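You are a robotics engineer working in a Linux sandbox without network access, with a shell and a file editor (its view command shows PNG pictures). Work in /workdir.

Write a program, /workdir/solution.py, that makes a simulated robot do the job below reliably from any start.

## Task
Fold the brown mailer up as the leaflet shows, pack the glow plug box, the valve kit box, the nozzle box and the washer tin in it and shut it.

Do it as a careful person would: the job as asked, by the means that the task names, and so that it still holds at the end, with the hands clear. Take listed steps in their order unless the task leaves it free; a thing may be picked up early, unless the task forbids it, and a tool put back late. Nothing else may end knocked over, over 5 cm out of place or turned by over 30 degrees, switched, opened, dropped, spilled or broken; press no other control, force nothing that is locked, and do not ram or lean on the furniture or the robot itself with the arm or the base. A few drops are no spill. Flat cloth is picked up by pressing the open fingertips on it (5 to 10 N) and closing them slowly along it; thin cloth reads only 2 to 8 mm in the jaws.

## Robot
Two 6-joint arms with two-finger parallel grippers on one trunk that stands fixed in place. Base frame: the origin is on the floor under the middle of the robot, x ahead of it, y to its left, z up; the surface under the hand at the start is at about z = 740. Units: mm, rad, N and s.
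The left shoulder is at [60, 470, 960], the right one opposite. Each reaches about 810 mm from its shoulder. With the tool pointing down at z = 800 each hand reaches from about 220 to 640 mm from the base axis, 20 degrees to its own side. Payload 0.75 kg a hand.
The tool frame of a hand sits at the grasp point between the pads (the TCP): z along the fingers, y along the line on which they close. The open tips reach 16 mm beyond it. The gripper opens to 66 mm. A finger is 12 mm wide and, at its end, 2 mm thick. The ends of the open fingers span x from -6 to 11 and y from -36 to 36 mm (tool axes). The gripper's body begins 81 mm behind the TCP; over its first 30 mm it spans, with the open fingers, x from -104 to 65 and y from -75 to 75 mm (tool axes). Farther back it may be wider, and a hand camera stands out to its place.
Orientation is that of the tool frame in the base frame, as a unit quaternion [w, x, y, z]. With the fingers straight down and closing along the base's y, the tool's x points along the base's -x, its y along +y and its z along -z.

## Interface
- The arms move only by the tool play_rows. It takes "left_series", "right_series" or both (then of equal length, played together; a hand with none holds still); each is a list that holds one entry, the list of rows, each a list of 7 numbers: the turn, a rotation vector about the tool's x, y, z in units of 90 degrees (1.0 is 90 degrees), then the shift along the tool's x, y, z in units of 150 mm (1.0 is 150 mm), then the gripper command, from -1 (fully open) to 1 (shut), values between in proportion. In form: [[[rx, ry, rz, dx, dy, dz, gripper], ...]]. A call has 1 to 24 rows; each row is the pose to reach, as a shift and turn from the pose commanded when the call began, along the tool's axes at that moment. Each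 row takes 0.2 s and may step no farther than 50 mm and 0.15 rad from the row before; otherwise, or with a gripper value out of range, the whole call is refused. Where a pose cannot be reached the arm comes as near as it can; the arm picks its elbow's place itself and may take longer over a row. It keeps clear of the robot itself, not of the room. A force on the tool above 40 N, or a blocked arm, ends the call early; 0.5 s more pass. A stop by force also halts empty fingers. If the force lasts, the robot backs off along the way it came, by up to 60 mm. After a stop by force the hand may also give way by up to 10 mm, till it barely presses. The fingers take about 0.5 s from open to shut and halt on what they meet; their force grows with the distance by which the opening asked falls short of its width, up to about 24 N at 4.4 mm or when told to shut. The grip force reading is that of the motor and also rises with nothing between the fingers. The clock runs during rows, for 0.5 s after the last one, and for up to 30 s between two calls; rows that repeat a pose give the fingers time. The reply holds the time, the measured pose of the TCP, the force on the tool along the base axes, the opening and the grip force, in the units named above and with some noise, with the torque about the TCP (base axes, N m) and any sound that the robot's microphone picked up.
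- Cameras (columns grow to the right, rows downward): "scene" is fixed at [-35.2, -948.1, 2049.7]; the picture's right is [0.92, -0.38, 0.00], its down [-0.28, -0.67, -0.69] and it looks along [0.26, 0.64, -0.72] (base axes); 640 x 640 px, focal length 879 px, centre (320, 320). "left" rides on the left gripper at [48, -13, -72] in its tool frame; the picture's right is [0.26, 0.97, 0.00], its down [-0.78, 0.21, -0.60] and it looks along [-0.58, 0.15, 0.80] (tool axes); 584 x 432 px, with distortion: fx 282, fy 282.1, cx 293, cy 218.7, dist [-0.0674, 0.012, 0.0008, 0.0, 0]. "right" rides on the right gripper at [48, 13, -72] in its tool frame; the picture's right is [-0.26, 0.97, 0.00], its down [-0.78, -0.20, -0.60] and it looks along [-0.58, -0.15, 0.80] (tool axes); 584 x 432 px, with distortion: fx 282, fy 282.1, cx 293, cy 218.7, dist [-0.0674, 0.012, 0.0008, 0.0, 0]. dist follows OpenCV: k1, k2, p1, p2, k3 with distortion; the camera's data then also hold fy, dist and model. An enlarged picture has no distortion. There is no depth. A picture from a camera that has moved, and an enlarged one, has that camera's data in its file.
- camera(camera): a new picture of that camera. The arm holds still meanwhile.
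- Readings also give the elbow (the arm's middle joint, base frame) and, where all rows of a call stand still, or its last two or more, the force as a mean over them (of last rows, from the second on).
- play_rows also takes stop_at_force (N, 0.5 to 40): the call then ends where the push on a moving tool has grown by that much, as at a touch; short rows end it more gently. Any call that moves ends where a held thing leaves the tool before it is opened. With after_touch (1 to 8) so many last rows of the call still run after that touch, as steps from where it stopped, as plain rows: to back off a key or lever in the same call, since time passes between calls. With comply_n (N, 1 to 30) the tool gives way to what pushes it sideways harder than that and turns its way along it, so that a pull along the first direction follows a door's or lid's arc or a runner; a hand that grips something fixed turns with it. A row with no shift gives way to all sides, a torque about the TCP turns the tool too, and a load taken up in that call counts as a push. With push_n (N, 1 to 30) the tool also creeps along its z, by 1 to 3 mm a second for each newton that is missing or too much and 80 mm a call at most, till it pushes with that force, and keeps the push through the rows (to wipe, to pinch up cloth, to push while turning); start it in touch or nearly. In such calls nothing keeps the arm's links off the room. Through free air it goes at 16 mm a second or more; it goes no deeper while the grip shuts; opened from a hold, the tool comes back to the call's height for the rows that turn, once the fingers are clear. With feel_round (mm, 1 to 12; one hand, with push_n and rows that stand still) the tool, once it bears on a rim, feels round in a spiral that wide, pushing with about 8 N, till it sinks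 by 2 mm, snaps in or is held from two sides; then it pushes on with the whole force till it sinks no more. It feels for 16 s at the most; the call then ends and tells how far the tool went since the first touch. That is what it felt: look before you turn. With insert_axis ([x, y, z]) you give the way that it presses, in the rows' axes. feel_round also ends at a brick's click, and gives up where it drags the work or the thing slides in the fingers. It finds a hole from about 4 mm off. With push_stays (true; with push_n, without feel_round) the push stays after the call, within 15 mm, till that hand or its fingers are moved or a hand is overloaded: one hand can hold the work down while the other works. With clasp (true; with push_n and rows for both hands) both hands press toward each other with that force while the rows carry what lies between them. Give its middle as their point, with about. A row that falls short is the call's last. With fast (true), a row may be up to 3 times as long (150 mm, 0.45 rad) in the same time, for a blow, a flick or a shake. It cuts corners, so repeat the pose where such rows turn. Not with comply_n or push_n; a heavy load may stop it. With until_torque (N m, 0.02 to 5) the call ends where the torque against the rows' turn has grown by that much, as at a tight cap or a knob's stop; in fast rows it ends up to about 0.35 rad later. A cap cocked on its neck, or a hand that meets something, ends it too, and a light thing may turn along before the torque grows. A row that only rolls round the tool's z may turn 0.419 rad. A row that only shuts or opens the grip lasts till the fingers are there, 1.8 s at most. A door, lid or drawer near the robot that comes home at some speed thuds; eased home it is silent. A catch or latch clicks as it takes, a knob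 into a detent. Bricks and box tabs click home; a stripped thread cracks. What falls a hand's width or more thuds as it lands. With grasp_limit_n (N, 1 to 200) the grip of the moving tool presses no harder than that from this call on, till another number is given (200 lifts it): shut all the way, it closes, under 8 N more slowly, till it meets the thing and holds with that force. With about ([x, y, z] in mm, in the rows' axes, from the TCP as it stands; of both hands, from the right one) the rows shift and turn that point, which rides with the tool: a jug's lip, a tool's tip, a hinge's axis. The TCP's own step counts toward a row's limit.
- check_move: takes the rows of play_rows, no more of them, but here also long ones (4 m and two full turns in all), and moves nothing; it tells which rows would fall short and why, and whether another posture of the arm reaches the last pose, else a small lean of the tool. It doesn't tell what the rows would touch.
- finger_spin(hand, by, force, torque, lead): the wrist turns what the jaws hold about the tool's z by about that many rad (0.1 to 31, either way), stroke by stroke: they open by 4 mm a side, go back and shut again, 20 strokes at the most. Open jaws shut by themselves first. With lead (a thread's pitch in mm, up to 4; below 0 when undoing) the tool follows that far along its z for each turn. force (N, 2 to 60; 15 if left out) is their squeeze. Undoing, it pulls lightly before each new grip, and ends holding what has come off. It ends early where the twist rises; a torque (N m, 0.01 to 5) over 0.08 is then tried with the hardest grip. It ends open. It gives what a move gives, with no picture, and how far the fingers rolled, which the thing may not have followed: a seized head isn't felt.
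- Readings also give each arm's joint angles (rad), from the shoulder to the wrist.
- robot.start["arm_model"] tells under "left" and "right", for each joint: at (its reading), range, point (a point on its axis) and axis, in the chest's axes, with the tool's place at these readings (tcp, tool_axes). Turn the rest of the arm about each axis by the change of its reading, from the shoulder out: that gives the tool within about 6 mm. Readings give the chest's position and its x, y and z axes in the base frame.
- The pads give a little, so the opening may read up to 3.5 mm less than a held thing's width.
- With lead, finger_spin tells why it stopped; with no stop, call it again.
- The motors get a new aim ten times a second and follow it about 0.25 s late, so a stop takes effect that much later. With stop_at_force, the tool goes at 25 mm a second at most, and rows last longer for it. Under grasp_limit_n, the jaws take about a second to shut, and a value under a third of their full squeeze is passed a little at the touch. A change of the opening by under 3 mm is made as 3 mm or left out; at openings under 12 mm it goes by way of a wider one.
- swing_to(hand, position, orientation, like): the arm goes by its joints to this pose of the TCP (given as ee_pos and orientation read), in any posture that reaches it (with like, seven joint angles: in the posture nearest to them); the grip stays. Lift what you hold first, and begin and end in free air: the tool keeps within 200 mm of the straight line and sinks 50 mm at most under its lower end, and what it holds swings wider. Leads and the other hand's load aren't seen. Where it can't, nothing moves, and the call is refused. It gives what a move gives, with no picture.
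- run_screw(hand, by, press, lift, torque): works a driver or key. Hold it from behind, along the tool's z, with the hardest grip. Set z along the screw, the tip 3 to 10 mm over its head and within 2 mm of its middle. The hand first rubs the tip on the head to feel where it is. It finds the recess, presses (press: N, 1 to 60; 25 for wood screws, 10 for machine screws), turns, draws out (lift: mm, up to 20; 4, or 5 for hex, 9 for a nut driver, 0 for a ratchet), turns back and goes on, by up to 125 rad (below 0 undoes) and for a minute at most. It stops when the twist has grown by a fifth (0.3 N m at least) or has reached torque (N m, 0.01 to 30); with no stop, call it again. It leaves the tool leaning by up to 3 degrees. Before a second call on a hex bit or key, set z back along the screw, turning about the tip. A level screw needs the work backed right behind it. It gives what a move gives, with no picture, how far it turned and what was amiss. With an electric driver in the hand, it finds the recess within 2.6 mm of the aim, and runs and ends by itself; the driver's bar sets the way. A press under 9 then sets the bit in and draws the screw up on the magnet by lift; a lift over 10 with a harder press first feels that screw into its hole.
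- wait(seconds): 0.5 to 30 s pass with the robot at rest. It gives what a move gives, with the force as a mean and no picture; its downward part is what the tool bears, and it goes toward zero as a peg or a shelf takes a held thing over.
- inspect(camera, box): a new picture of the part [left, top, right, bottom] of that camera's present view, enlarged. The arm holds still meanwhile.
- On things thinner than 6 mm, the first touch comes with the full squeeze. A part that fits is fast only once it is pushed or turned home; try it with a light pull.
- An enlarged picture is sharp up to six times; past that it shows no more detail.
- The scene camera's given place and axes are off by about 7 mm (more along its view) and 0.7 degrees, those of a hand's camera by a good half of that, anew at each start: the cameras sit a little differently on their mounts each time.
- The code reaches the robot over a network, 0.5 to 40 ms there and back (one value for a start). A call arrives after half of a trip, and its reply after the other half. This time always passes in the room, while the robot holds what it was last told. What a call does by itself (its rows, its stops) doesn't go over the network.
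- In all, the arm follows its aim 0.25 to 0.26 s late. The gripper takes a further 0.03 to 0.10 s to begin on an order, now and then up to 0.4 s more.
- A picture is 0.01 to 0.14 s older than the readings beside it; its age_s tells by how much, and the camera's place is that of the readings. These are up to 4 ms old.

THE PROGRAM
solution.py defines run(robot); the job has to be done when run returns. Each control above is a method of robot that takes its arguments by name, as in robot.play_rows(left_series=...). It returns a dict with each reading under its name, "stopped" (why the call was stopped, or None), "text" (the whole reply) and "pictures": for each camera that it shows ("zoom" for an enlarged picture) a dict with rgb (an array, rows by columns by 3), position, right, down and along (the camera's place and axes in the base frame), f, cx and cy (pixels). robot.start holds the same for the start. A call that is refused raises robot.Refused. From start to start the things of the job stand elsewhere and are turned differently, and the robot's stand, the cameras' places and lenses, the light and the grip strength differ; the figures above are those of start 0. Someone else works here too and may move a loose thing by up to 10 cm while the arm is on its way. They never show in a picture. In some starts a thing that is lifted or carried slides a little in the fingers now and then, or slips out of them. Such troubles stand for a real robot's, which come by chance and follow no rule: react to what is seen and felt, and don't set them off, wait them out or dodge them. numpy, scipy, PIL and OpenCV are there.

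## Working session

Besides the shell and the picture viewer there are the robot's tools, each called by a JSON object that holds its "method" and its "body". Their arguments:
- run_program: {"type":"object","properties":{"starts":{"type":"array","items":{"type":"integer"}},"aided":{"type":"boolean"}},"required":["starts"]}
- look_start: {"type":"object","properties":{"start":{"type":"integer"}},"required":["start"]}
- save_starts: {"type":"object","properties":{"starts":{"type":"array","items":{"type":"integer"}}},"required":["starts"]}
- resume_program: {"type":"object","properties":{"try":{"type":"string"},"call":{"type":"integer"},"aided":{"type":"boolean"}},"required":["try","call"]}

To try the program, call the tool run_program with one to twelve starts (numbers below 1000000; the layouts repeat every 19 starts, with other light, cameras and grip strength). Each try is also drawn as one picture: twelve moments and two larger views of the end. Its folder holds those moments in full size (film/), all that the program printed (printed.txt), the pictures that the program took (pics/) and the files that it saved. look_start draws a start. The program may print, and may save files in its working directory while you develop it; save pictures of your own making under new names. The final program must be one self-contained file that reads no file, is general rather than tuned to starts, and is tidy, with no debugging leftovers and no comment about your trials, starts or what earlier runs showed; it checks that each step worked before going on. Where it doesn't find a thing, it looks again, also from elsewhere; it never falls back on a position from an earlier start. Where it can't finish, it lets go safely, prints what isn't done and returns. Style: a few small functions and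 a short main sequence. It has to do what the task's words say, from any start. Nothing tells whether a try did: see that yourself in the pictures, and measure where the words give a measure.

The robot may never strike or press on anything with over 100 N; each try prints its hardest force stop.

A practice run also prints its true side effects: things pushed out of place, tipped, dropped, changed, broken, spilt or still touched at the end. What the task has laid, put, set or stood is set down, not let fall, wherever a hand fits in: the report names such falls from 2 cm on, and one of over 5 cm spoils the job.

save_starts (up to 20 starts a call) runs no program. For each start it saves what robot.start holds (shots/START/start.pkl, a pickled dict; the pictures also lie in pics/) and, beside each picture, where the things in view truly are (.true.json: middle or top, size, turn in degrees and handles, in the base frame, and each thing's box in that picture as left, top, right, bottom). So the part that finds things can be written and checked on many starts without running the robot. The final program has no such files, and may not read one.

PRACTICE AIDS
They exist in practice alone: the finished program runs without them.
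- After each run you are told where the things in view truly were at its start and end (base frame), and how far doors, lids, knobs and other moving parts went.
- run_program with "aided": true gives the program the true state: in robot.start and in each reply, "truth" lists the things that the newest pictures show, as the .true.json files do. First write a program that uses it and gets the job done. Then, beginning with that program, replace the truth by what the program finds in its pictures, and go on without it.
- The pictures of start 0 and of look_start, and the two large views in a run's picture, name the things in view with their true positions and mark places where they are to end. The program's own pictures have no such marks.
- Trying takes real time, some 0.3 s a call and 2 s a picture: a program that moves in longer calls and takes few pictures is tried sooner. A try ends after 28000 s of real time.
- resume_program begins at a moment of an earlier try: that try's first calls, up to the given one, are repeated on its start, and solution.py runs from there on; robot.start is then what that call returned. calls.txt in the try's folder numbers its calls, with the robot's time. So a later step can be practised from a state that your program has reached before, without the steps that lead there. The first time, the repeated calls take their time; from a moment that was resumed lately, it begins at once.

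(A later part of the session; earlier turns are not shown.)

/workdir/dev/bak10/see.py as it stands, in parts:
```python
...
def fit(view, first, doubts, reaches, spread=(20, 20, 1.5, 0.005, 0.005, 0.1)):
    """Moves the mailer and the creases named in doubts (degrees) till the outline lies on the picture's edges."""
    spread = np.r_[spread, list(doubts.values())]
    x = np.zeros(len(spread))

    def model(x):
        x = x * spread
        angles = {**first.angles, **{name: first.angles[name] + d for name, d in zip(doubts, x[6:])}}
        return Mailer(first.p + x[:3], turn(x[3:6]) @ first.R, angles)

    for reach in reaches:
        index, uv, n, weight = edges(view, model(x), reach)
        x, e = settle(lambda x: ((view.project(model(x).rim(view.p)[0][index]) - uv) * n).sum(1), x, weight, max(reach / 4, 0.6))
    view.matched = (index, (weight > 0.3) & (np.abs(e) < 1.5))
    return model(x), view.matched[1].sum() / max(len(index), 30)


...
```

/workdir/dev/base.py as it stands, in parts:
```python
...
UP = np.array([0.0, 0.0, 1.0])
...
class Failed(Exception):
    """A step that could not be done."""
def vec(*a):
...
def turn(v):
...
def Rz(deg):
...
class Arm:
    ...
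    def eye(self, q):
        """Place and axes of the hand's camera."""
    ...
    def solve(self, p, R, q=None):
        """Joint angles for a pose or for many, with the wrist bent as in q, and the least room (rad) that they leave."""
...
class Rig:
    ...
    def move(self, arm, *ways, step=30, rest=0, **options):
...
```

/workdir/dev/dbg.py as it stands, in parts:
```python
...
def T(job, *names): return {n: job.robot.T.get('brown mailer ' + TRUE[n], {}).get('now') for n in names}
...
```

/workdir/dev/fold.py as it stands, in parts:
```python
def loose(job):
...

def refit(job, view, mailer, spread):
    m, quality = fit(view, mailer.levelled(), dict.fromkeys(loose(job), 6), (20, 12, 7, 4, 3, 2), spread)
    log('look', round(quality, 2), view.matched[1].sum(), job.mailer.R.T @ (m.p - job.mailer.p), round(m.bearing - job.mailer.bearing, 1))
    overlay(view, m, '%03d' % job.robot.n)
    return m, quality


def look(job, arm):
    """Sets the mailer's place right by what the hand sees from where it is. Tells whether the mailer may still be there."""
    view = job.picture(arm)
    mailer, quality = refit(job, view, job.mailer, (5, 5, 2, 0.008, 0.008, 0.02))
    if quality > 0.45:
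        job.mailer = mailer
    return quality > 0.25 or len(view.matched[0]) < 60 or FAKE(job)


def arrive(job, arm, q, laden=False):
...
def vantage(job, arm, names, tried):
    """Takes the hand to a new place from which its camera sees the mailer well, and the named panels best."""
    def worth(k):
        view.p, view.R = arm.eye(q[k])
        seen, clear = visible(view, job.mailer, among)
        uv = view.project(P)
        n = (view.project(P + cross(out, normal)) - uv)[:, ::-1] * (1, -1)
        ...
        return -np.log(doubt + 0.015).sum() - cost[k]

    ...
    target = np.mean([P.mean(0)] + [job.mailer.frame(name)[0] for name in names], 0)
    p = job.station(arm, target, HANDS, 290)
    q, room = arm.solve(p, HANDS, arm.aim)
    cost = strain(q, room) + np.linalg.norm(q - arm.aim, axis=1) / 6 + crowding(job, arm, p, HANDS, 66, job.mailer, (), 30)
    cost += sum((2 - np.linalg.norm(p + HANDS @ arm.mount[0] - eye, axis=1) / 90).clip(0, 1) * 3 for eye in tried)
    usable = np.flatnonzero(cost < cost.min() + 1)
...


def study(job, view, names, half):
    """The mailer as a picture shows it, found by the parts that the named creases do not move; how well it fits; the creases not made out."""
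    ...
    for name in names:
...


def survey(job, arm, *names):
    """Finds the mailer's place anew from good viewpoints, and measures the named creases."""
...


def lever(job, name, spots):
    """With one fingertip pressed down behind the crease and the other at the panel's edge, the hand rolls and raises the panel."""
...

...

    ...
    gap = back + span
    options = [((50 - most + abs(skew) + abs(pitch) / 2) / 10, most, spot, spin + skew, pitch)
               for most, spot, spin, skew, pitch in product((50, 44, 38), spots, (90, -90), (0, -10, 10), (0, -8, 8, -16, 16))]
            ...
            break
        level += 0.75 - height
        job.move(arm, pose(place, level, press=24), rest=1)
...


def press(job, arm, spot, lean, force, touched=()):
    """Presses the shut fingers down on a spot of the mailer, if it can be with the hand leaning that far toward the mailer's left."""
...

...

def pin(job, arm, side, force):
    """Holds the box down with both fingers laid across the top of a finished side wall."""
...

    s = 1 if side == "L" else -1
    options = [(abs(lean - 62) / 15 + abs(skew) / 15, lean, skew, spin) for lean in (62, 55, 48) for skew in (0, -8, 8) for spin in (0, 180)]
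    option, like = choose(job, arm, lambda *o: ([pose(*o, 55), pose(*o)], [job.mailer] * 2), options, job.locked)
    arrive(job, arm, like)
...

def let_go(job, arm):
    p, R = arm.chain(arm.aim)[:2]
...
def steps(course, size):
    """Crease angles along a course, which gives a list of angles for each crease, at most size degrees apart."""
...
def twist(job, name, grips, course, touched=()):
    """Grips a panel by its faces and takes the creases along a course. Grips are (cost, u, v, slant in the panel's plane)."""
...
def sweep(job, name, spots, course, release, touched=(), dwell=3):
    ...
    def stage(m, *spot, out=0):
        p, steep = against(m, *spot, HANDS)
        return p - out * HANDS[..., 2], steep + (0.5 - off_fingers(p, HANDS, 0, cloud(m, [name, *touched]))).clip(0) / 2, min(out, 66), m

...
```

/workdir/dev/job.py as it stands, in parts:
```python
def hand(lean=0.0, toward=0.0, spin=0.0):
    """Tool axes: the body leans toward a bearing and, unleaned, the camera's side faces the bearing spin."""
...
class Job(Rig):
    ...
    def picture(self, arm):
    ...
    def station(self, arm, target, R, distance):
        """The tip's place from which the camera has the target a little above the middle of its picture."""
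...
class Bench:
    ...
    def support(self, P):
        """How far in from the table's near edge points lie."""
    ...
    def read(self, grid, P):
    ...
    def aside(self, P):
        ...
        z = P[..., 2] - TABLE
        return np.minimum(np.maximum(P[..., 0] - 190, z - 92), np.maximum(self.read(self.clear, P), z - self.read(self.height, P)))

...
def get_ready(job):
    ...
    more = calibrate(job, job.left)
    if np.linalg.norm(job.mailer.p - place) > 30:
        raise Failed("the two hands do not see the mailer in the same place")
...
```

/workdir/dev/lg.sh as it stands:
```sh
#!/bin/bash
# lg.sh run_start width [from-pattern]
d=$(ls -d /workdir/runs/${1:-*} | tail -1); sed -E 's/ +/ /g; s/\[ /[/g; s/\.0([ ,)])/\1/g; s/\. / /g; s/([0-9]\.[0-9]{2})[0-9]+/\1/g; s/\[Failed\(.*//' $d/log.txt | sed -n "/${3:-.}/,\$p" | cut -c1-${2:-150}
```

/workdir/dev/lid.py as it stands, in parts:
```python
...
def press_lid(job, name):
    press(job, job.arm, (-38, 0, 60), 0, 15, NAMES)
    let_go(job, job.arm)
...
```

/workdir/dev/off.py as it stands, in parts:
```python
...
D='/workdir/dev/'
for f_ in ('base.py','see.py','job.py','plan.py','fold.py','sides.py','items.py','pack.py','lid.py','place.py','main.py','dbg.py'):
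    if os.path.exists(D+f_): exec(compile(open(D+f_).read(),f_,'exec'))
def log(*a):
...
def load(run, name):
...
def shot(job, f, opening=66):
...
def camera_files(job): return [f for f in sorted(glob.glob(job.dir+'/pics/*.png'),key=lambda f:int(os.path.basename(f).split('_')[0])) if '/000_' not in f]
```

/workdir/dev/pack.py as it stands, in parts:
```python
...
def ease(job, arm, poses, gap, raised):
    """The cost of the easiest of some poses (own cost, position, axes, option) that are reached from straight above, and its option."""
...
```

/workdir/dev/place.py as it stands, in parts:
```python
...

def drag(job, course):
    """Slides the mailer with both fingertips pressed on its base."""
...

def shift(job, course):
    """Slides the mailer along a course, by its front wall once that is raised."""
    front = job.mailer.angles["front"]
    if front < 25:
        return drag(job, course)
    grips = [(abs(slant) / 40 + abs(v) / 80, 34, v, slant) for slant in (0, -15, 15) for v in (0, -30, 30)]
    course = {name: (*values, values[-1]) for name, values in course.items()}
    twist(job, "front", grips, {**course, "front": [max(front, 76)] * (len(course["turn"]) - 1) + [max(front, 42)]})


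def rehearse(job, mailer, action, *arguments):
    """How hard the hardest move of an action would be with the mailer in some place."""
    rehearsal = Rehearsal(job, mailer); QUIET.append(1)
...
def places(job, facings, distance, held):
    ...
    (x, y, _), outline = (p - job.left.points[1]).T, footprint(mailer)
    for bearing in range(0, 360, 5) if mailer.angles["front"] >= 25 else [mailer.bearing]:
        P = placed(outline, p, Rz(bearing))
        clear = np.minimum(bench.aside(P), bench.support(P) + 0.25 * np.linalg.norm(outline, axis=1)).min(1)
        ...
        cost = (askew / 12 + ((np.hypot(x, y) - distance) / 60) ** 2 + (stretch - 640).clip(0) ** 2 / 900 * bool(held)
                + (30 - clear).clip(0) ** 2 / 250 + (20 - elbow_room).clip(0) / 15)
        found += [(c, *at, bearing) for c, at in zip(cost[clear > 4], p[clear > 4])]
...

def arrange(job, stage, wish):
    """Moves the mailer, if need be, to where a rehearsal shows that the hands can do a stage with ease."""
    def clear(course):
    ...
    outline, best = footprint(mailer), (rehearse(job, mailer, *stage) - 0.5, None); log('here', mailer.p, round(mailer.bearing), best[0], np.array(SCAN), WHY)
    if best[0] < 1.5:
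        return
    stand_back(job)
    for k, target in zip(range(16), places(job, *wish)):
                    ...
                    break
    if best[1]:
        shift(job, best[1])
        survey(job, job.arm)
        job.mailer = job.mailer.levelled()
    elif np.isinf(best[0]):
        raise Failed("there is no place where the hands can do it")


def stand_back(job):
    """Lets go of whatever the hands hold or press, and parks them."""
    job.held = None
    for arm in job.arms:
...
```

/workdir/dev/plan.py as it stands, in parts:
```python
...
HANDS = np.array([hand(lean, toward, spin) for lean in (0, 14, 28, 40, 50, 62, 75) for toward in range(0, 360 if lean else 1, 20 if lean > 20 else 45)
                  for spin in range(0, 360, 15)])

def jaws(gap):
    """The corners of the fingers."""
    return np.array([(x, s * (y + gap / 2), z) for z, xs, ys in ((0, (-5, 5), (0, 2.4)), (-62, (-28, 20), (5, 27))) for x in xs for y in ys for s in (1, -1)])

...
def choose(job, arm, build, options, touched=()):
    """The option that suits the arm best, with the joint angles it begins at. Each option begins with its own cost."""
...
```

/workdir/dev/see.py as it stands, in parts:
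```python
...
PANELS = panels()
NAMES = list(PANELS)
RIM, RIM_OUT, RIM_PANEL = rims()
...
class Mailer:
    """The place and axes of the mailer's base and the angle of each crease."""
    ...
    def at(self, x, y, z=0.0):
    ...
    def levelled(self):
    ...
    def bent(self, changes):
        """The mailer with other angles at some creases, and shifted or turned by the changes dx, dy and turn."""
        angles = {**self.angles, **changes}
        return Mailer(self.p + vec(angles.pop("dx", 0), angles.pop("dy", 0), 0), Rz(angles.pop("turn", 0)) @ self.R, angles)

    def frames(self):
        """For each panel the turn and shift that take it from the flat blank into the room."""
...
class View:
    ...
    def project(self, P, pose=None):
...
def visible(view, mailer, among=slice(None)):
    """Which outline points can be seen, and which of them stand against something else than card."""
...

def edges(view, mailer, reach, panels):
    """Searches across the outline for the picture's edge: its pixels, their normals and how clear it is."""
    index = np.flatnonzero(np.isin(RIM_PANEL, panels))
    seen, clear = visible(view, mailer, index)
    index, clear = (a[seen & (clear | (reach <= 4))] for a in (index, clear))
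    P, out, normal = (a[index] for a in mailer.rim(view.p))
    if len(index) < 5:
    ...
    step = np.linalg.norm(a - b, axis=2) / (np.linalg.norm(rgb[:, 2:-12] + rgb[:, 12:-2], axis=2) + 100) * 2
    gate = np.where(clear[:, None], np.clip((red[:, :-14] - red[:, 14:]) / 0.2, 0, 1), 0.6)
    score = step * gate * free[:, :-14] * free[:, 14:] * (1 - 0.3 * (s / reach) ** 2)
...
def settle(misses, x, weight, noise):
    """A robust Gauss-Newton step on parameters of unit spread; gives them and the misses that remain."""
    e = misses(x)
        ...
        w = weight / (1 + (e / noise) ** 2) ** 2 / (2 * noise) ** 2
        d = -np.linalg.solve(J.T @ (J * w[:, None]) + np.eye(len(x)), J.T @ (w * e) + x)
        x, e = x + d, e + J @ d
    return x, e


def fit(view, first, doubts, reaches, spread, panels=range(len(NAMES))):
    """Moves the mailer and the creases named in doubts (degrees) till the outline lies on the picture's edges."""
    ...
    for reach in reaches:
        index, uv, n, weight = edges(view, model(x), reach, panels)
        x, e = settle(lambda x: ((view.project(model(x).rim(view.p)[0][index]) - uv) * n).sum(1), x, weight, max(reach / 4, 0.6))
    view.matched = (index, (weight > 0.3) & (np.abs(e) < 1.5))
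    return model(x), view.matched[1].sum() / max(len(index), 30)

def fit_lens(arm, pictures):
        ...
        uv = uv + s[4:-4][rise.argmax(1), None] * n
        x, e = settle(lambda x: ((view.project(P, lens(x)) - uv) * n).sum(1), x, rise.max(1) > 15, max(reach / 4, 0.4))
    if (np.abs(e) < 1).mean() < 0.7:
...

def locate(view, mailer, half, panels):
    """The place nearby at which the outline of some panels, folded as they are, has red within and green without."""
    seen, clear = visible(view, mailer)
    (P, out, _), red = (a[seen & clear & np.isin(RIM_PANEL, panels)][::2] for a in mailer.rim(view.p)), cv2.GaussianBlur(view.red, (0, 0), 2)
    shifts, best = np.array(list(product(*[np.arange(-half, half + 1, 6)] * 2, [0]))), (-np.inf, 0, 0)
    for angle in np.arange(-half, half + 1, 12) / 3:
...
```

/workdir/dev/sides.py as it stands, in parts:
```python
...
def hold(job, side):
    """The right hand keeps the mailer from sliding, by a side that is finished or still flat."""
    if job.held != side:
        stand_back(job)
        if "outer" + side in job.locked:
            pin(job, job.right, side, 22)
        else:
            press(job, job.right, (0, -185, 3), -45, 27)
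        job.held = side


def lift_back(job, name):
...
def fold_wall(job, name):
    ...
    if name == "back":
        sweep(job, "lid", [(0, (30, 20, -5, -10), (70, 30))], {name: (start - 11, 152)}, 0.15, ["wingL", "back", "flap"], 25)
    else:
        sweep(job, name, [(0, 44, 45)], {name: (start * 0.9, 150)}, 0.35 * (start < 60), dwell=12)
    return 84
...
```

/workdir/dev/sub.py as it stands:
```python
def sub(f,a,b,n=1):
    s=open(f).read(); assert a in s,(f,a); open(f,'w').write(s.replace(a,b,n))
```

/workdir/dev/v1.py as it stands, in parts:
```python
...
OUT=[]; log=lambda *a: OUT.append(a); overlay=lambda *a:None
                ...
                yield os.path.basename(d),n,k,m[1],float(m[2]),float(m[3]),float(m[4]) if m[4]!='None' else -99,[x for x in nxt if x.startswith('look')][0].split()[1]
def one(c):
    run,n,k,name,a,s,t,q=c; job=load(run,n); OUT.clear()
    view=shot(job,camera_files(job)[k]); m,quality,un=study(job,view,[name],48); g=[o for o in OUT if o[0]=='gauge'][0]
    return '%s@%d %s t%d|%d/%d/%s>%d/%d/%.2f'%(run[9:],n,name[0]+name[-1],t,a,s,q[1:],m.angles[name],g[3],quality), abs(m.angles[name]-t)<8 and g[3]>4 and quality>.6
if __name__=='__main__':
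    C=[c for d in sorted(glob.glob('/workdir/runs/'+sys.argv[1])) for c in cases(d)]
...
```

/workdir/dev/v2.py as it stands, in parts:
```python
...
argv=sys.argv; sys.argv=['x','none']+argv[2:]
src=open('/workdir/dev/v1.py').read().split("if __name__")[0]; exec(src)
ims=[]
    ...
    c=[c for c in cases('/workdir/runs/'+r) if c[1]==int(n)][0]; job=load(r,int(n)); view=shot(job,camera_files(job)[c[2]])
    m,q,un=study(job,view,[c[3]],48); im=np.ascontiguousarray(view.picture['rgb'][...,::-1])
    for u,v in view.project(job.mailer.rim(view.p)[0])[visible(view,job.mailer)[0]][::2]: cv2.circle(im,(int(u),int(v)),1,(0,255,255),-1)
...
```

```bash
cd /workdir/dev; mkdir -p bak11; cp *.py bak11/; python3 - <<'E'
from sub import sub
import re
s=open('see.py').read()
a=s.index('def locate('); s=s[:a]+'''def overlap(views, first, doubts):
    """Changes what is named in doubts till the mailer covers the most card, and the least else, in the pictures."""
    def model(x):
        return first.bent({name: np.clip(first.angles[name] + d, 0, 125) if name in NAMES else d for name, d in zip(doubts, x * spread)})

    def worth(x):
        corners, total = [np.insert(panel[3], 2, 1.5, 1) @ R.T + t for panel, R, t in zip(PANELS.values(), *model(x).frames())], 0
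        for view, card in zip(views, cards):
            mask = np.zeros(card.shape, "u1")
            for part in np.split(view.project(np.vstack(corners)), np.cumsum([len(c) for c in corners[:-1]])):
                cv2.fillConvexPoly(mask, ((part - 1) * 16 / 3).clip(-1e5, 1e5).astype("i4"), 1, shift=4)
            total += (card * mask).sum()
        return total - 25 * x @ x

    cards = [cv2.resize(((view.red - 0.08) / 0.05).clip(-1, 1) * view.free, None, fx=1 / 3, fy=1 / 3, interpolation=cv2.INTER_AREA) for view in views]
    spread, chance = vec(*doubts.values()), np.random.default_rng(0)
    x, scatter = np.zeros(len(doubts)), np.eye(len(doubts))
    for _ in range(16):
        best = np.array(sorted(chance.multivariate_normal(x, scatter, 70), key=worth)[-10:])
        x, scatter = best.mean(0), 0.45 * scatter + 0.055 * (best - x).T @ (best - x)
    return model(x)
'''
open('see.py','w').write(s)
sub('see.py','''        """The mailer with other angles at some creases, and shifted or turned by the changes dx, dy and turn."""
        angles = {**self.angles, **changes}
        return Mailer(self.p + vec(angles.pop("dx", 0), angles.pop("dy", 0), 0), Rz(angles.pop("turn", 0)) @ self.R, angles)''',
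'''        """The mailer with other angles at some creases, and shifted or turned by the changes dx, dy and turn."""
        angles = {**self.angles, **changes}
        return Mailer(self.p + vec(angles.pop("dx", 0), angles.pop("dy", 0), 0), Rz(angles.pop("turn", 0)) @ self.R, angles)''')
sub('see.py','def edges(view, mailer, reach, panels):','def edges(view, mailer, reach):')
sub('see.py','''    index = np.flatnonzero(np.isin(RIM_PANEL, panels))
    seen, clear = visible(view, mailer, index)
    index, clear = (a[seen & (clear | (reach <= 4))] for a in (index, clear))
''','''    seen, clear = visible(view, mailer)
    index = np.flatnonzero(seen & (clear | (reach <= 4)))
''')
sub('see.py','gate = np.where(clear[:, None],','gate = np.where(clear[index, None],')
sub('see.py','''gives them and the misses that remain."""''','''gives them, the misses that remain and the spread that does."""''')
sub('see.py','''        d = -np.linalg.solve(J.T @ (J * w[:, None]) + np.eye(len(x)), J.T @ (w * e) + x)
        x, e = x + d, e + J @ d
    return x, e''','''        doubt = np.linalg.inv(J.T @ (J * w[:, None]) + np.eye(len(x)))
        d = -doubt @ (J.T @ (w * e) + x)
        x, e = x + d, e + J @ d
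    return x, e, np.sqrt(np.diag(doubt))''')
sub('see.py',', spread, panels=range(len(NAMES))):',', spread):')
sub('see.py','model(x), reach, panels)\n        x, e = settle','model(x), reach)\n        x, e, doubt = settle')
sub('see.py','''    return model(x), view.matched[1].sum() / max(len(index), 30)''','''    view.doubts = dict(zip(doubts, (doubt * spread)[6:]))
    return model(x), view.matched[1].sum() / max(len(index), 30)''')
sub('see.py','        x, e = settle(lambda x: ((view.project(P, lens(x))','        x, e, _ = settle(lambda x: ((view.project(P, lens(x))')
E
grep -n "settle(" *.py | grep -v "^old\|^t[0-9]"; cat items.py pack.py
```

```text
see.py:186:def settle(misses, x, weight, noise):
see.py:210:        x, e, doubt = settle(lambda x: ((view.project(model(x).rim(view.p)[0][index]) - uv) * n).sum(1), x, weight, max(reach / 4, 0.6))
see.py:231:        x, e, _ = settle(lambda x: ((view.project(P, lens(x)) - uv) * n).sum(1), x, rise.max(1) > 15, max(reach / 4, 0.4))


class Thing:
    """A thing to pack: its size and hue, where it enters the box and ends (x, y), its turn there and the hand's roll."""

    def __init__(self, name, size, hue, entry, end, turned, roll):
        self.name, self.size, self.hue, self.round = name, vec(*size), hue, size[0] == size[1]
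        self.entry, self.end, self.turned, self.roll, self.spins = entry, end, turned, roll, range(0, 360, 20 if self.round else 180)
        self.p, self.bearing, self.checked = None, 0.0, False

    def rim(self, bearing):
        """Points round its outline, from its middle."""
        ring = WAYS if self.round else vec((1, 1), (1, -1), (-1, 1), (-1, -1))
        return ring * self.size[:2] / 2 @ Rz(bearing)[:2, :2].T


WAYS = np.array([Rz(a)[:2, 0] for a in range(0, 360, 10)])
PITCHES = range(-48, 49, 12)
THINGS = (("glow plug box", (104, 22, 20), (195, 255), (12, 0), (12, 0), 90, -24),
          ("washer tin", (43, 43, 18), (-25, 16), (-22, -4), (4, -4), 0, 0),
          ("nozzle box", (58, 26, 20), (36, 72), (-13, -52), (-3, -49), 0, -10),
          ("valve kit box", (62, 36, 18), (85, 175), (-13, 48), (-4, 45), 0, 10))


def match(thing, hull, eye):
    """Lays a thing's silhouette on an outline in the plane of its top: the miss, its middle and its bearing."""
    rims = np.array([thing.rim(bearing) for bearing in range(0, 180, 180 if thing.round else 2)])
    middles, reach = np.tile(hull.mean(0), (len(rims), 1)), (hull @ WAYS.T).max(0)
    for _ in range(3):
        top = rims + middles[:, None]
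        foot = eye[:2] + (top - eye[:2]) * eye[2] / (eye[2] + thing.size[2])
        miss = reach - (np.hstack([top, foot]) @ WAYS.T).max(1)
        middles = middles + 2 * miss @ WAYS / len(WAYS)
    miss = miss.std(1) + np.abs(miss.mean(1) + 1) / 3
    return miss.min(), *middles[miss.argmin()], 2.0 * miss.argmin()


def spot(view, thing, near, half, floor=BOARD):
    """Finds a thing by its colour and outline round a place, on the board or else lower down, and notes where it is."""
    uv, found = view.chart(near, half, 1, floor + thing.size[2]), [(2.5,)]
    hue, colour, light = cv2.cvtColor(sample(view.rgb - 8, uv), cv2.COLOR_RGB2HSV).transpose(2, 0, 1)
    fitting = ((hue - thing.hue[0]) % 360 < np.ptp(thing.hue)) & (light > 25) & (sample(view.free, uv) > 0.5)
    glare = (colour < 0.13) & (light > 200)
    for least, more in product(np.arange(0.13, 0.75, 0.08), (False, glare)):
        mask = cv2.morphologyEx((fitting & (colour > least) | more).astype("u1"), cv2.MORPH_CLOSE, np.ones((7, 7)))
        for contour in cv2.findContours(mask, cv2.RETR_LIST, cv2.CHAIN_APPROX_SIMPLE)[0]:
            hull = cv2.convexHull(contour)
            if cv2.contourArea(contour, True) < 0 and 0.55 < cv2.contourArea(hull) / thing.size[:2].prod() < 2.8:
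                found.append(match(thing, hull[:, 0, ::-1] + vec(*near[:2]) - half, view.p - (floor + thing.size[2]) * UP))
    miss, *place = min(found); LAST[:] = sorted(round(float(f[0]), 1) for f in found)[:3]
    if place:
        thing.p, thing.bearing = vec(*place[:2], floor + thing.size[2] / 2), place[2]
        around = sample(view.red, view.project(thing.p + np.c_[WAYS * (thing.size[:2] / 2 + 14), WAYS[:, 0] * 0] @ Rz(thing.bearing).T))
        if floor == BOARD and (around < 0).mean() > 0.6:
            return spot(view, thing, thing.p, 110, TABLE)
    return bool(place)


def hover(job, target, side):
    """Takes the camera that gets there best over a place, a little to one side, and gives its picture."""
    def best(arm):
        p = job.station(arm, target, HANDS, 260)
        q, room = arm.solve(p, HANDS)
        aside = np.linalg.norm((p + HANDS @ arm.mount[0] - target - side)[:, :2], axis=1)
        cost = strain(q, room) + aside / 50 + np.linalg.norm(q - arm.aim, axis=1) / 6 + crowding(job, arm, p, HANDS, 66, job.mailer, (), 30, False)
        return cost.min(), arm, q[cost.argmin()]

    _, arm, q = min(map(best, job.arms), key=lambda found: found[0]); log('hover', arm.name, round(_, 1))
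    make_room(job, arm)
    go(job, arm, q)
    return job.picture(arm)


def find(job, thing):
    """Looks for a thing where it was last seen, then all over the table."""
    places = [vec(430, y, BOARD) for y in (-110, -280, 60)] + [job.mailer.p]
    for k, place in enumerate([thing.p] * (thing.p is not None) + places * 2):
        view = hover(job, place, Rz(140 * k) @ vec(-80, 0, 0))
        seen = [other for other in job.things if spot(view, other, place, 250)]; log('find', *['%s %s %d' % (t.name[:4], t.p, t.bearing) for t in seen])
        if thing in seen:
            return
    raise Failed(f"the {thing.name} was not found")


def inside(job, thing):
    rim = (np.c_[thing.rim(thing.bearing), 0 * thing.rim(0)[:, 0]] + thing.p - job.mailer.p) @ job.mailer.R
    return (np.abs(rim[:, :2]) < (58, 86)).all()


def ease(job, arm, poses, gap, raised):
    """The cost of the easiest of some poses (own cost, position, axes, option) that are reached from straight above, and its option."""
    own, p, R = (np.array([pose[k] for pose in poses]) for k in range(3))
    cost = own + np.max([strain(*arm.solve(p + up * UP, R)) for up in (0, 85)], 0)
    cost += crowding(job, arm, p + raised * UP, R, gap, job.mailer, (), 2, False)
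    return cost.min(), poses[cost.argmin()][3]


def clearings(job):
    """Level, free places that both hands reach: on the bare table, or where a packed thing stood."""
    P = np.array(list(product(range(280, 440, 20), range(-80, 121, 20), [TABLE])))
    P = [*P[np.minimum(job.bench.read(job.bench.clear, P), job.bench.support(P)) > 55], *job.vacated]
    taken = np.vstack([cloud(job.mailer, NAMES)] + [thing.p for thing in job.things if thing.p is not None])
    return [p for p in P if np.linalg.norm((taken - p)[:, :2], axis=1).min() > 85]


def setting(job, thing, pitch, spin, place, up, at):
    """The hand's pose that holds a thing over a place or, without one, over a spot in the box."""
    A = job.mailer.R @ Rz(thing.turned) @ Rx(thing.roll) if place is None else np.eye(3)
    p, R = job.mailer.at(*at, 3) if place is None else place, A @ Rz(spin) @ Ry(pitch) @ DOWN
    return p + np.abs(A[2]) @ thing.size / 2 * UP + up * A[:, 2] + 3 * R[:, 2], R


def transfer(job, thing):
    """Sets a thing in the box or, where no hand reaches both, on a clearing between the hands. Tells whether it is in the box."""
    def pick(pitch, spin, roll, up=0):
        R = Rz(thing.bearing + spin) @ Rx(roll) @ Ry(pitch) @ DOWN
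        return thing.p + (3 - abs(roll) / 5) * R[:, 2] + up * UP, R

    def put(pitch, spin, place, up=0, at=thing.entry):
        return setting(job, thing, pitch, spin, place, up, at)

    def detour(place):
        far = lambda p: np.linalg.norm((p - job.left.points[1])[:2])
        return 0 if place is None else 3 + max(0, far(place) - 540) / 25 + 9 * (far(place) > far(thing.p) - 20)

    def plan(arm, pitch, places):
        spins = thing.spins
        a, grip = ease(job, arm, [(abs(r) / 15, *pick(pitch, s, r), (pitch, s, r)) for s in spins for r in (0, -11, 11, -22, 22)], wide, 20)
        b, goal = ease(job, arm, [(detour(p), *put(pitch, s, p, 0, thing.end), (pitch, s, p)) for p in places for s in (spins if p is None else range(0, 360, 20))],
                       thing.size[1] + 5, 20 * (places[0] is not None))
        return a + b + abs(pitch) / 40, arm, grip, goal

    def holds():
        return abs(arm.opening - thing.size[1] + 1) < 6 or not job.real

    wide, others = min(66, thing.size[1] + 24), clearings(job)
    cost, arm, grip, goal = min((plan(arm, pitch, places) for arm in job.arms for pitch in PITCHES
                                 for places in ([None], others) if places), key=lambda found: found[0])
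    log('transfer', thing.name, round(cost, 1), arm.name, grip, goal)
    if cost > 12:
        raise Failed(f"the {thing.name} is out of reach")
    job.costs.append((cost - detour(goal[2])) / 2)
    make_room(job, arm)
    (p, R), before, bearing = pick(*grip), thing.p, thing.bearing
    go(job, arm, arm.solve(p + R @ vec(20, 0, -45) + 25 * UP, R)[0])
    if job.real and not (spot(job.picture(arm), thing, before, 110) or thing.checked):
        log('nospot', LAST); find(job, thing)
        thing.checked = np.linalg.norm(thing.p - before) < 8
        return False
    thing.checked = False
    thing.bearing = bearing + (thing.bearing - bearing + 90) % 180 - 90; log('close', LAST[:1], thing.p - before, thing.bearing - bearing)
    if np.linalg.norm(thing.p - before) > 25 or abs(thing.bearing - bearing) > 15:
        return False
    job.move(arm, (*pick(*grip, 30), wide), pick(*grip, 12), pick(*grip), step=20, rest=1)
    job.move(arm, (None, None, 0), rest=8, grasp_limit_n=9); show(job, 'grip', arm)
    arm.taken_from = pick(*grip)
    job.move(arm, pick(*grip, 10), pick(*grip, 85))
    if holds():
        (arrive if goal[2] is None else go)(job, arm, arm.solve(*put(*goal, 80))[0], True)
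    if holds():
        job.move(arm, put(*goal, 70), put(*goal, 20), put(*goal, 8), put(*goal, 2), put(*goal, 2, thing.end), put(*goal, -1, thing.end), step=15, rest=1); show(job, 'put', arm)
        kept, arm.taken_from = holds(), None
        job.move(arm, (None, None, thing.size[1] + 5), rest=2)
        job.move(arm, put(*goal, 25, thing.end), put(*goal, 85), step=15)
    if arm.taken_from or not kept:
        arm.taken_from = None; log('lost')
        return find(job, thing)
    job.vacated.append(thing.p - thing.size[2] / 2 * UP)
    thing.p, thing.bearing = put(*goal, 3, thing.end)[0], goal[1] * (not thing.round)
    return goal[2] is None


def put_back(job, arm):
    """Sets what the hand holds down where it was taken from."""
    (p, R), arm.taken_from = arm.taken_from, None
    job.move(arm, (arm.pose[0] + 80 * UP, None, 0))
    go(job, arm, arm.solve(p + 80 * UP, R)[0], True)
    job.move(arm, (p + 10 * UP,), (p + UP,), step=15, rest=1)
    job.move(arm, (None, None, 66), rest=2)
    job.move(arm, (p + 80 * UP,))


def stow(job, thing):
    for _ in range(7):
        job.bench.level(thing.p)
        if inside(job, thing) or transfer(job, thing):
            return job.things.remove(thing)
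    raise Failed(f"the {thing.name} could not be put in the box")


def find_things(job):
    stand_back(job)
    for thing in job.things:
        if thing.p is None and job.real:
            find(job, thing)


def pack(job):
    for thing in job.things[:]:
        stow(job, thing)
    if not job.real:
        shut(job)
```

```bash
cd /workdir/dev; python3 - <<'E'
from sub import sub
s=open('fold.py').read()
a=s.index('def study('); b=s.index('def lever(')
s=s[:a]+'''def study(job, views, names):
    """The mailer as the last of some pictures shows it, and how well it fits; the named creases may be far from what was thought."""
    mailer, quality = refit(job, views[-1], job.mailer, names)
    if quality < 0.75:
        rough = overlap(views, job.mailer.levelled(), {"dx": 40, "dy": 40, "turn": 12, **dict.fromkeys(names, 35 / max(1, len(names)) ** 0.3)})
        return max((mailer, quality), refit(job, views[-1], rough, names), key=lambda found: found[1])
    return mailer, quality


def survey(job, *names):
    """Finds the mailer's place anew from good viewpoints, and measures the named creases."""
    views, unclear = [], names
    for k in range(5):
        vantage(job, job.arm, unclear, [view.p for view in views])
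        views.append(job.picture(job.arm))
        mailer, quality = study(job, views[-2:], unclear)
        for name in unclear: log('gauge', name, round(mailer.angles[name]), round(mailer.doubts[name], 1), T(job, name)[name])
        if quality > 0.6 - 0.04 * k:
            job.mailer, unclear = mailer, [name for name in unclear if mailer.doubts[name] > 2 + k]
            if not unclear:
                return
    raise Failed("the mailer could not be made out")


'''+s[b:]
open('fold.py','w').write(s)
sub('fold.py','''def refit(job, view, mailer, spread):
    m, quality = fit(view, mailer.levelled(), dict.fromkeys(loose(job), 6), (20, 12, 7, 4, 3, 2), spread)''','''def refit(job, view, mailer, names=()):
    m, quality = fit(view, mailer.levelled(), dict.fromkeys([*names, *loose(job)], 6), (20, 12, 7, 4, 3, 2), (5, 5, 2, 0.008, 0.008, 0.02))''')
sub('fold.py','refit(job, view, job.mailer, (5, 5, 2, 0.008, 0.008, 0.02))','refit(job, view, job.mailer)')
sub('see.py','''    view.doubts = dict(zip(doubts, (doubt * spread)[6:]))
    return model(x), view''','''    mailer = model(x)
    mailer.doubts = dict(zip(doubts, (doubt * spread)[6:]))
    return mailer, view''')
for f in ('sides.py','place.py','main.py'):
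    t=open(f).read().replace('survey(job, job.arm','survey(job'); open(f,'w').write(t)
s=open('v1.py').read()
a=s.index('def one'); b=s.index('if __name__')
s=s[:a]+'''def one(c):
    run,n,k,name,a,s,t,q=c; job=load(run,n); OUT.clear()
    view=shot(job,camera_files(job)[k]); m,quality=study(job,[view],[name])
    return '%s@%d %s %d t%d>%d/%.1f/%.2f'%(run[9:],n,name[0]+name[-1],job.mailer.angles[name],t,m.angles[name],m.doubts[name],quality), abs(m.angles[name]-t)<6 and m.doubts[name]<2 and quality>.6
'''+s[b:]
open('v1.py','w').write(s)
sub('v2.py','m,q,un=study(job,view,[c[3]],48)','m,q=study(job,[view],[c[3]]); refit(job,view,m)')
E
time python3 v1.py '086*'
```

```text
141 good 77
11@167 bk 45 t33>43/.7/.60  11@182 iL 18 t0>14/4.2/.87  11@193 iL 23 t0>23/5.5/.80  11@238 bk 84 t43>52/.6/.74  11@248 bk 84 t54>58/1.7/.37  11@259 bk 84 t68>73/3.3/.36  11@262 bk 84 t68>125/3.3/.46  11@265 bk 84 t68>82/2.0/.39  11@267 bk 84 t58>82/4.5/.25  11@271 bk 84 t58>57/1.1/.49  11@312 bk 79 t74>75/.8/.60  11@315 bk 76 t74>73/1.2/.45  11@318 bk 76 t74>73/.7/.57  13@177 ft 84 t34>31/2.1/.85  13@201 ft 84 t34>41/3.5/.79  13@210 ft 84 t34>41/3.5/.79  13@219 ft 84 t34>41/3.5/.79  13@228 ft 84 t34>96/1.6/.33  13@232 ft 84 t34>84/6.0/.02  15@190 bk 45 t34>42/.7/.80  15@237 bk 84 t44>38/2.0/.28  15@240 bk 84 t44>124/2.6/.11  15@243 bk 84 t44>56/2.4/.45  15@246 bk 84 t44>44/1.2/.56  15@248 bk 84 t44>125/2.3/.49  19@83 ft 84 t38>32/1.0/.44  19@111 ft 84 t38>34/2.0/.44  19@114 ft 84 t38>22/4.1/.34  19@116 ft 84 t38>81/3.7/.15  19@118 ft 84 t38>83/1.8/.16  19@120 ft 84 t38>81/2.7/.28  19@144 ft 84 t53>44/1.2/.50  19@155 ft 84 t84>82/.4/.59  19@270 bk 84 t51>124/3.2/.46  2@76 ft 84 t33>29/3.1/.30  2@79 ft 84 t33>38/3.2/.29  2@81 ft 84 t33>33/6.0/.19  2@83 ft 84 t33>79/1.1/.31  2@86 ft 84 t33>53/4.5/.17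  2@95 ft 84 t33>36/3.3/.20  2@97 ft 84 t33>19/1.4/.27  2@99 ft 84 t33>42/2.8/.23  2@101 ft 84 t33>41/2.9/.31  2@103 ft 84 t33>29/1.1/.32  4@150 bk 45 t26>35/.8/.43  4@205 bk 84 t45>75/1.1/.41  4@247 bL 88 t28>88/1.6/.40  4@250 bL 88 t28>34/5.7/.51  4@252 bL 88 t28>75/6.0/.44  4@254 bL 88 t28>80/3.4/.40  4@256 bL 88 t28>88/6.0/.50  4@267 fL 88 t89>88/6.0/.47  4@269 fL 85 t89>88/.9/.51  7@111 ft 84 t38>28/1.7/.31  7@113 ft 84 t38>6/3.5/.14  7@115 ft 84 t38>36/1.9/.30  7@117 ft 84 t38>60/5.9/.21  7@119 ft 84 t38>83/1.2/.17  7@144 ft 84 t40>37/1.4/.46  7@147 ft 84 t40>40/2.2/.49  7@149 ft 84 t40>33/.9/.45  7@151 ft 84 t40>82/4.7/.34  7@153 ft 84 t40>35/.8/.43  7@183 ft 83 t40>39/1.8/.43
real	0m43.861s
user	1m24.808s
sys	0m0.395s
```

```bash
cd /workdir/dev; python3 v2.py 11@238,15@190,2@95,7@149,4@247,11@315; ./lg.sh 086_start15 150 "@17[0-9]" | head -24;  ./lg.sh 086_start7 150 "@13[0-9]" | head -14
```

```text
@171
go [0 0.] 0 13
thread 0.92 [(0.3, 40, -75, -10), (0.6, 40, -75, -25)]
@173
go [0 0.] 0 28
look 0.65 80 [1.6 0.9 3.6] -1.5
choose 2.17 [18, -6, -40, 1]
@178
go [0 0.] 0 23
look 0.68 106 [-1.6 -0.9 -2.5] 1.4
 #183 LBE=46
 #184 LBE=56
gripped 1.9
 #185 BW=34
 #186 LBE=39
 #187 LBE=31
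@190
go [0.1 -0 ] 0.1 13
gauge back 45 20.2 34.5
look 0.81 157 [-0 0.3 0.2] -0.2
choose 1.06 [44, 0, -90, 0]
@192
go [0 0.] 0 13
look 0.97 33 [0.5 -1.6 -1.7] -0.1
@131
go [0 0.] 0 34
look 0.3 23 [-0.1 0.3 1.3] -0.1
thread 2.44 [(0.9, 39, -163, -163), (0.9, 39, -163, -163), (0.2, 49, -163, -178), (0, 49, -163, -178), (0, 49, -163, -178), (0, 49, -163, -178), (0, 4
@136
go [0.1 -0 ] 0.3 24
look 0.78 117 [0.4 -0.3 1 ] -0.4
 #141 ROW=2 RWT=6 RIW=6 FW=74 x=503 y=167 z=776 yaw=-26 tilt=14 vay=-101 gly=-120 way=-184
 #143 RWT=2 RIW=2 FW=41 y=170 z=755 tilt=5
@144
go [0.1 -0 ] 0.1 29
gauge front 93 -0.2 40.9
look 0.38 77 [40.6 0.3 -1 ] -11.0
@147
```

View /workdir/pics/m.png

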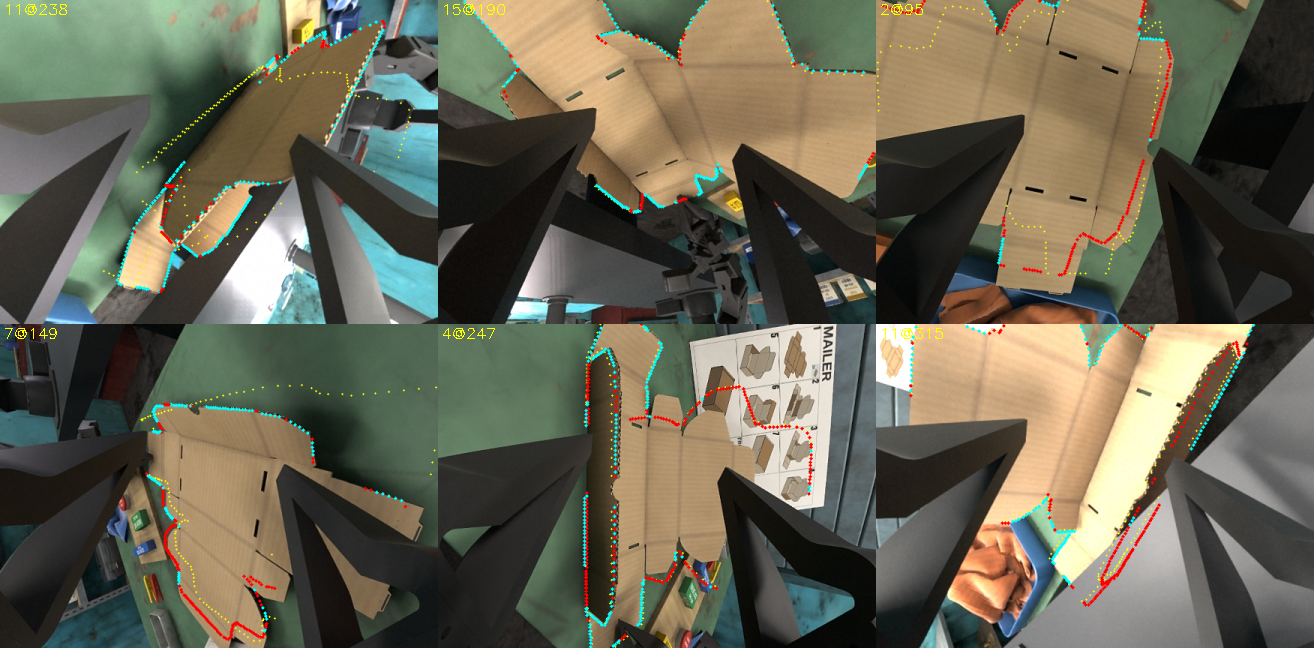

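```bash
cd /workdir/dev; python3 - <<'E'
from sub import sub
s=open('fold.py').read()
a=s.index('def press('); b=s.index('def let_go(')
s=s[:a]+'''def bear(job, arm, spot, gap, force, stances, touched=(), states=({},)):
    """Presses both fingertips on a spot of the mailer and slides it through some states. Stances are (cost, lean, its bearing)."""
    def pose(state, lean, toward, spin, up=0, press=0):
        m = job.mailer.bent(state)
        return m.at(*spot) + (up + 5 * np.sin(np.radians(lean))) * UP, m.R @ hand(lean, toward, toward + spin), gap, -press * UP

    def build(*stance):
        return [pose(s, *stance, up) for s, up in zip(ends, (70, 0, 0, 70))], [job.mailer.bent(s) for s in ends]

    ends = states[:1] * 2 + states[1:][-1:] * 2
    stance, like = choose(job, arm, build, [(*stance, spin) for stance in stances for spin in (0, 180)], touched)
    arrive(job, arm, like)
    job.move(arm, pose({}, *stance, 55), pose({}, *stance, 6), step=20)
    job.move(arm, pose({}, *stance), pose({}, *stance, 0, force), step=4, rest=2)
    if states[1:]:
        job.move(arm, *[pose(s, *stance, 0, force) for s in states], step=10, rest=1)
        job.mailer = job.mailer.bent(states[-1])


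'''+s[b:]
open('fold.py','w').write(s)
sub('fold.py','steep + (0.5 - off_fingers','steep + 8 * (steep - 1.25).clip(0) + (0.5 - off_fingers')
sub('fold.py','''    p = job.station(arm, target, HANDS, 290)''','''    p = job.station(arm, target, HANDS, 320)''')
sub('fold.py','''    cost += sum((2 - np''','''    cost += 3 * (0.8 + HANDS[:, 2] @ arm.mount[1][:, 2]).clip(0)
    cost += sum((2 - np''')
sub('fold.py','''    options = [((50 - most + abs(skew) + abs(pitch) / 2) / 10, most''','''    unbacked = {spot: 3 * (job.bench.support(pose((spot, 90, 0), 0, out=40)[0]) < 15) for spot in spots}
    options = [((50 - most + abs(skew) + abs(pitch) / 2) / 10 + unbacked[spot], most''')
sub('fold.py','level += 0.75 - height','level = np.clip(level + 0.75 - height, -2, 4)')
sub('sides.py','''        if "outer" + side in job.locked:
            pin(job, job.right, side, 22)
        else:
            press(job, job.right, (0, -185, 3), -45, 27)
''','''        if "outer" + side in job.locked:
            stances = [(abs(lean - 62) / 15 + abs(skew) / 15, lean, 90 * s + skew) for lean in (62, 55, 48) for skew in (0, -8, 8)]
            bear(job, job.right, (-14, 82 * s, 61), 48, 22, stances, job.locked)
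        else:
            stances = [(abs(lean - 42) / 50 + abs(skew) / 100, lean, 90 * s + skew) for lean in (52, 42, 30, 15) for skew in range(-45, 46, 15)]
            bear(job, job.right, (0, 187 * s, 3), 66, 27, stances)
''')
sub('sides.py','''    if job.held != side:
''','''    s = 1 if side == "L" else -1
    if job.held != side:
''')
sub('sides.py','[(0, (30, 20, -5, -10), (70, 30))]','[(v / 100 - 0.2, (30, 30, 22, -10), (v, 20)) for v in (20, 70)]')
sub('sides.py','[(0, 44, 45)], {name: (start * 0.9','[(0, 44, 68), (0.3, 44, 45)], {name: (start * 0.9')
sub('lid.py','''    press(job, job.arm, (-38, 0, 60), 0, 15, NAMES)''','''    bear(job, job.arm, (-36, 0, 60), 20, 15, UPRIGHT, NAMES)''')
s=open('place.py').read()
a=s.index('def drag('); b=s.index('def rehearse(')
s=s[:a]+'''def shift(job, course):
    """Slides the mailer along a course, by its base or, to turn it or once that stands, by its front wall."""
    front = job.mailer.angles["front"]
    if front < 60 and abs(course["turn"][-1]) < 1:
        bear(job, job.arm, (0, 0, 3), 66, 10, UPRIGHT, (), steps(course, 20))
        return let_go(job, job.arm)
    grips = [(abs(slant) / 40 + abs(v) / 80, 28 if front < 60 else 34, v, slant) for slant in (0, -15, 15) for v in (0, -30, 30)]
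    course = {name: (0, *values, values[-1]) for name, values in course.items()}
    twist(job, "front", grips, {**course, "front": np.maximum(front, [58, *[78] * (len(course["turn"]) - 2), 55])})


'''+s[b:]
open('place.py','w').write(s)
sub('plan.py','''

def jaws(''','''UPRIGHT = [(lean / 60, lean, toward) for lean in (0, 12, 24) for toward in range(0, 360, 30)]


def jaws(''')
sub('place.py','''    for bearing in range(0, 360, 5) if mailer.angles["front"] >= 25 else [mailer.bearing]:
''','''    for bearing in mailer.bearing + np.arange(0, 360 if mailer.angles["front"] >= 25 else 1, 5):
''')
sub('place.py','''(20 - elbow_room).clip(0) / 15)''','''(20 - elbow_room).clip(0) / 15 + 3 * (mailer.angles["front"] < 60 and bearing != mailer.bearing))''')
sub('place.py','''can do a stage with ease."""''','''can do a stage with ease. Tells whether it did."""''')
sub('place.py','''    if best[0] < 1.5:
        return
''','''    if best[0] < 1.5:
        return False
''')
sub('place.py','''    if best[1]:
        shift(job, best[1])
        survey(job)
        job.mailer = job.mailer.levelled()
    elif np.isinf(best[0]):
        raise Failed("there is no place where the hands can do it")''','''    if np.isinf(best[0]):
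        raise Failed("there is no place where the hands can do it")
    if best[1]:
        shift(job, best[1])
        survey(job, *["front"] * (25 < mailer.angles["front"] < 70))
        job.mailer = job.mailer.levelled()
    return bool(best[1])''')
sub('place.py','* (25 < mailer.angles["front"] < 70))','* bool(25 < mailer.angles["front"] < 70))')
sub('main.py','''            arrange(job, stage, wish)
''','''            if arrange(job, stage, wish):
                arrange(job, stage, wish)
''')
sub('job.py','np.maximum(P[..., 0] - 190, z - 92)','np.maximum(P[..., 0] - 190, np.minimum(z - 92, P[..., 0] - 90))')
sub('job.py','- place) > 30:','- place) > 55:')
E
sed -n 10,20p plan.py; ./mk.sh m20.py; time ./fk.sh 0 150 | cut -c1-130 | grep -v "^@" | tail -40
```

```text
DOTS = [dots(panel[3]) for panel in PANELS.values()]
BLOCKS = np.array([[(-22, 17), (-75, 75), (-115, -88)], [(17, 61), (-25, 25), (-108, -87)],
                   [(-40, 25), (-30, 30), (-265, -113)], [(-115, -40), (-24, 24), (-153, -112)]], "f4")
BODY = np.array([p for block in BLOCKS for p in product(*[np.linspace(a, b, int((b - a) / 60) + 2) for a, b in block])])
HANDS = np.array([hand(lean, toward, spin) for lean in (0, 14, 28, 40, 50, 62, 75) for toward in range(0, 360 if lean else 1, 20 if lean > 20 else 45)
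                  for spin in range(0, 360, 15)])
UPRIGHT = [(lean / 60, lean, toward) for lean in (0, 12, 24) for toward in range(0, 360, 30)]


def jaws(gap):
    """The corners of the fingers."""
hover right 0.4
find
hover right 0.5
find
hover left 1.2
find
FAILED the glow plug box was not found
gauge lid -2 0.7 None
gauge wingL 101 1.0 None
gauge wingR 91 1.5 None
gauge lid -2 0.6 None
gauge wingL 94 2.1 None
gauge wingR 98 1.8 None
gauge lid 0 0.6 None
gauge wingL 102 1.5 None
gauge wingR 94 1.2 None
gauge lid 3 0.8 None
gauge wingL 100 0.9 None
gauge wingR 97 6.0 None
gauge lid 3 0.8 None
gauge wingL 98 6.0 None
gauge wingR 97 1.3 None
here [337.1 186.6 740. ] -178 -0.5 [] [Failed('the right hand has no way to get there'), 1]
hover right 0.5
find
hover right 0.3
find
hover left 0.5
find
hover left 2.1
find
hover right 0.8
find
hover right 0.4
find
hover right 0.5
find
hover left 1.2
find
FAILED the glow plug box was not found
real	2m34.279s
user	3m21.192s
sys	0m17.800s
```

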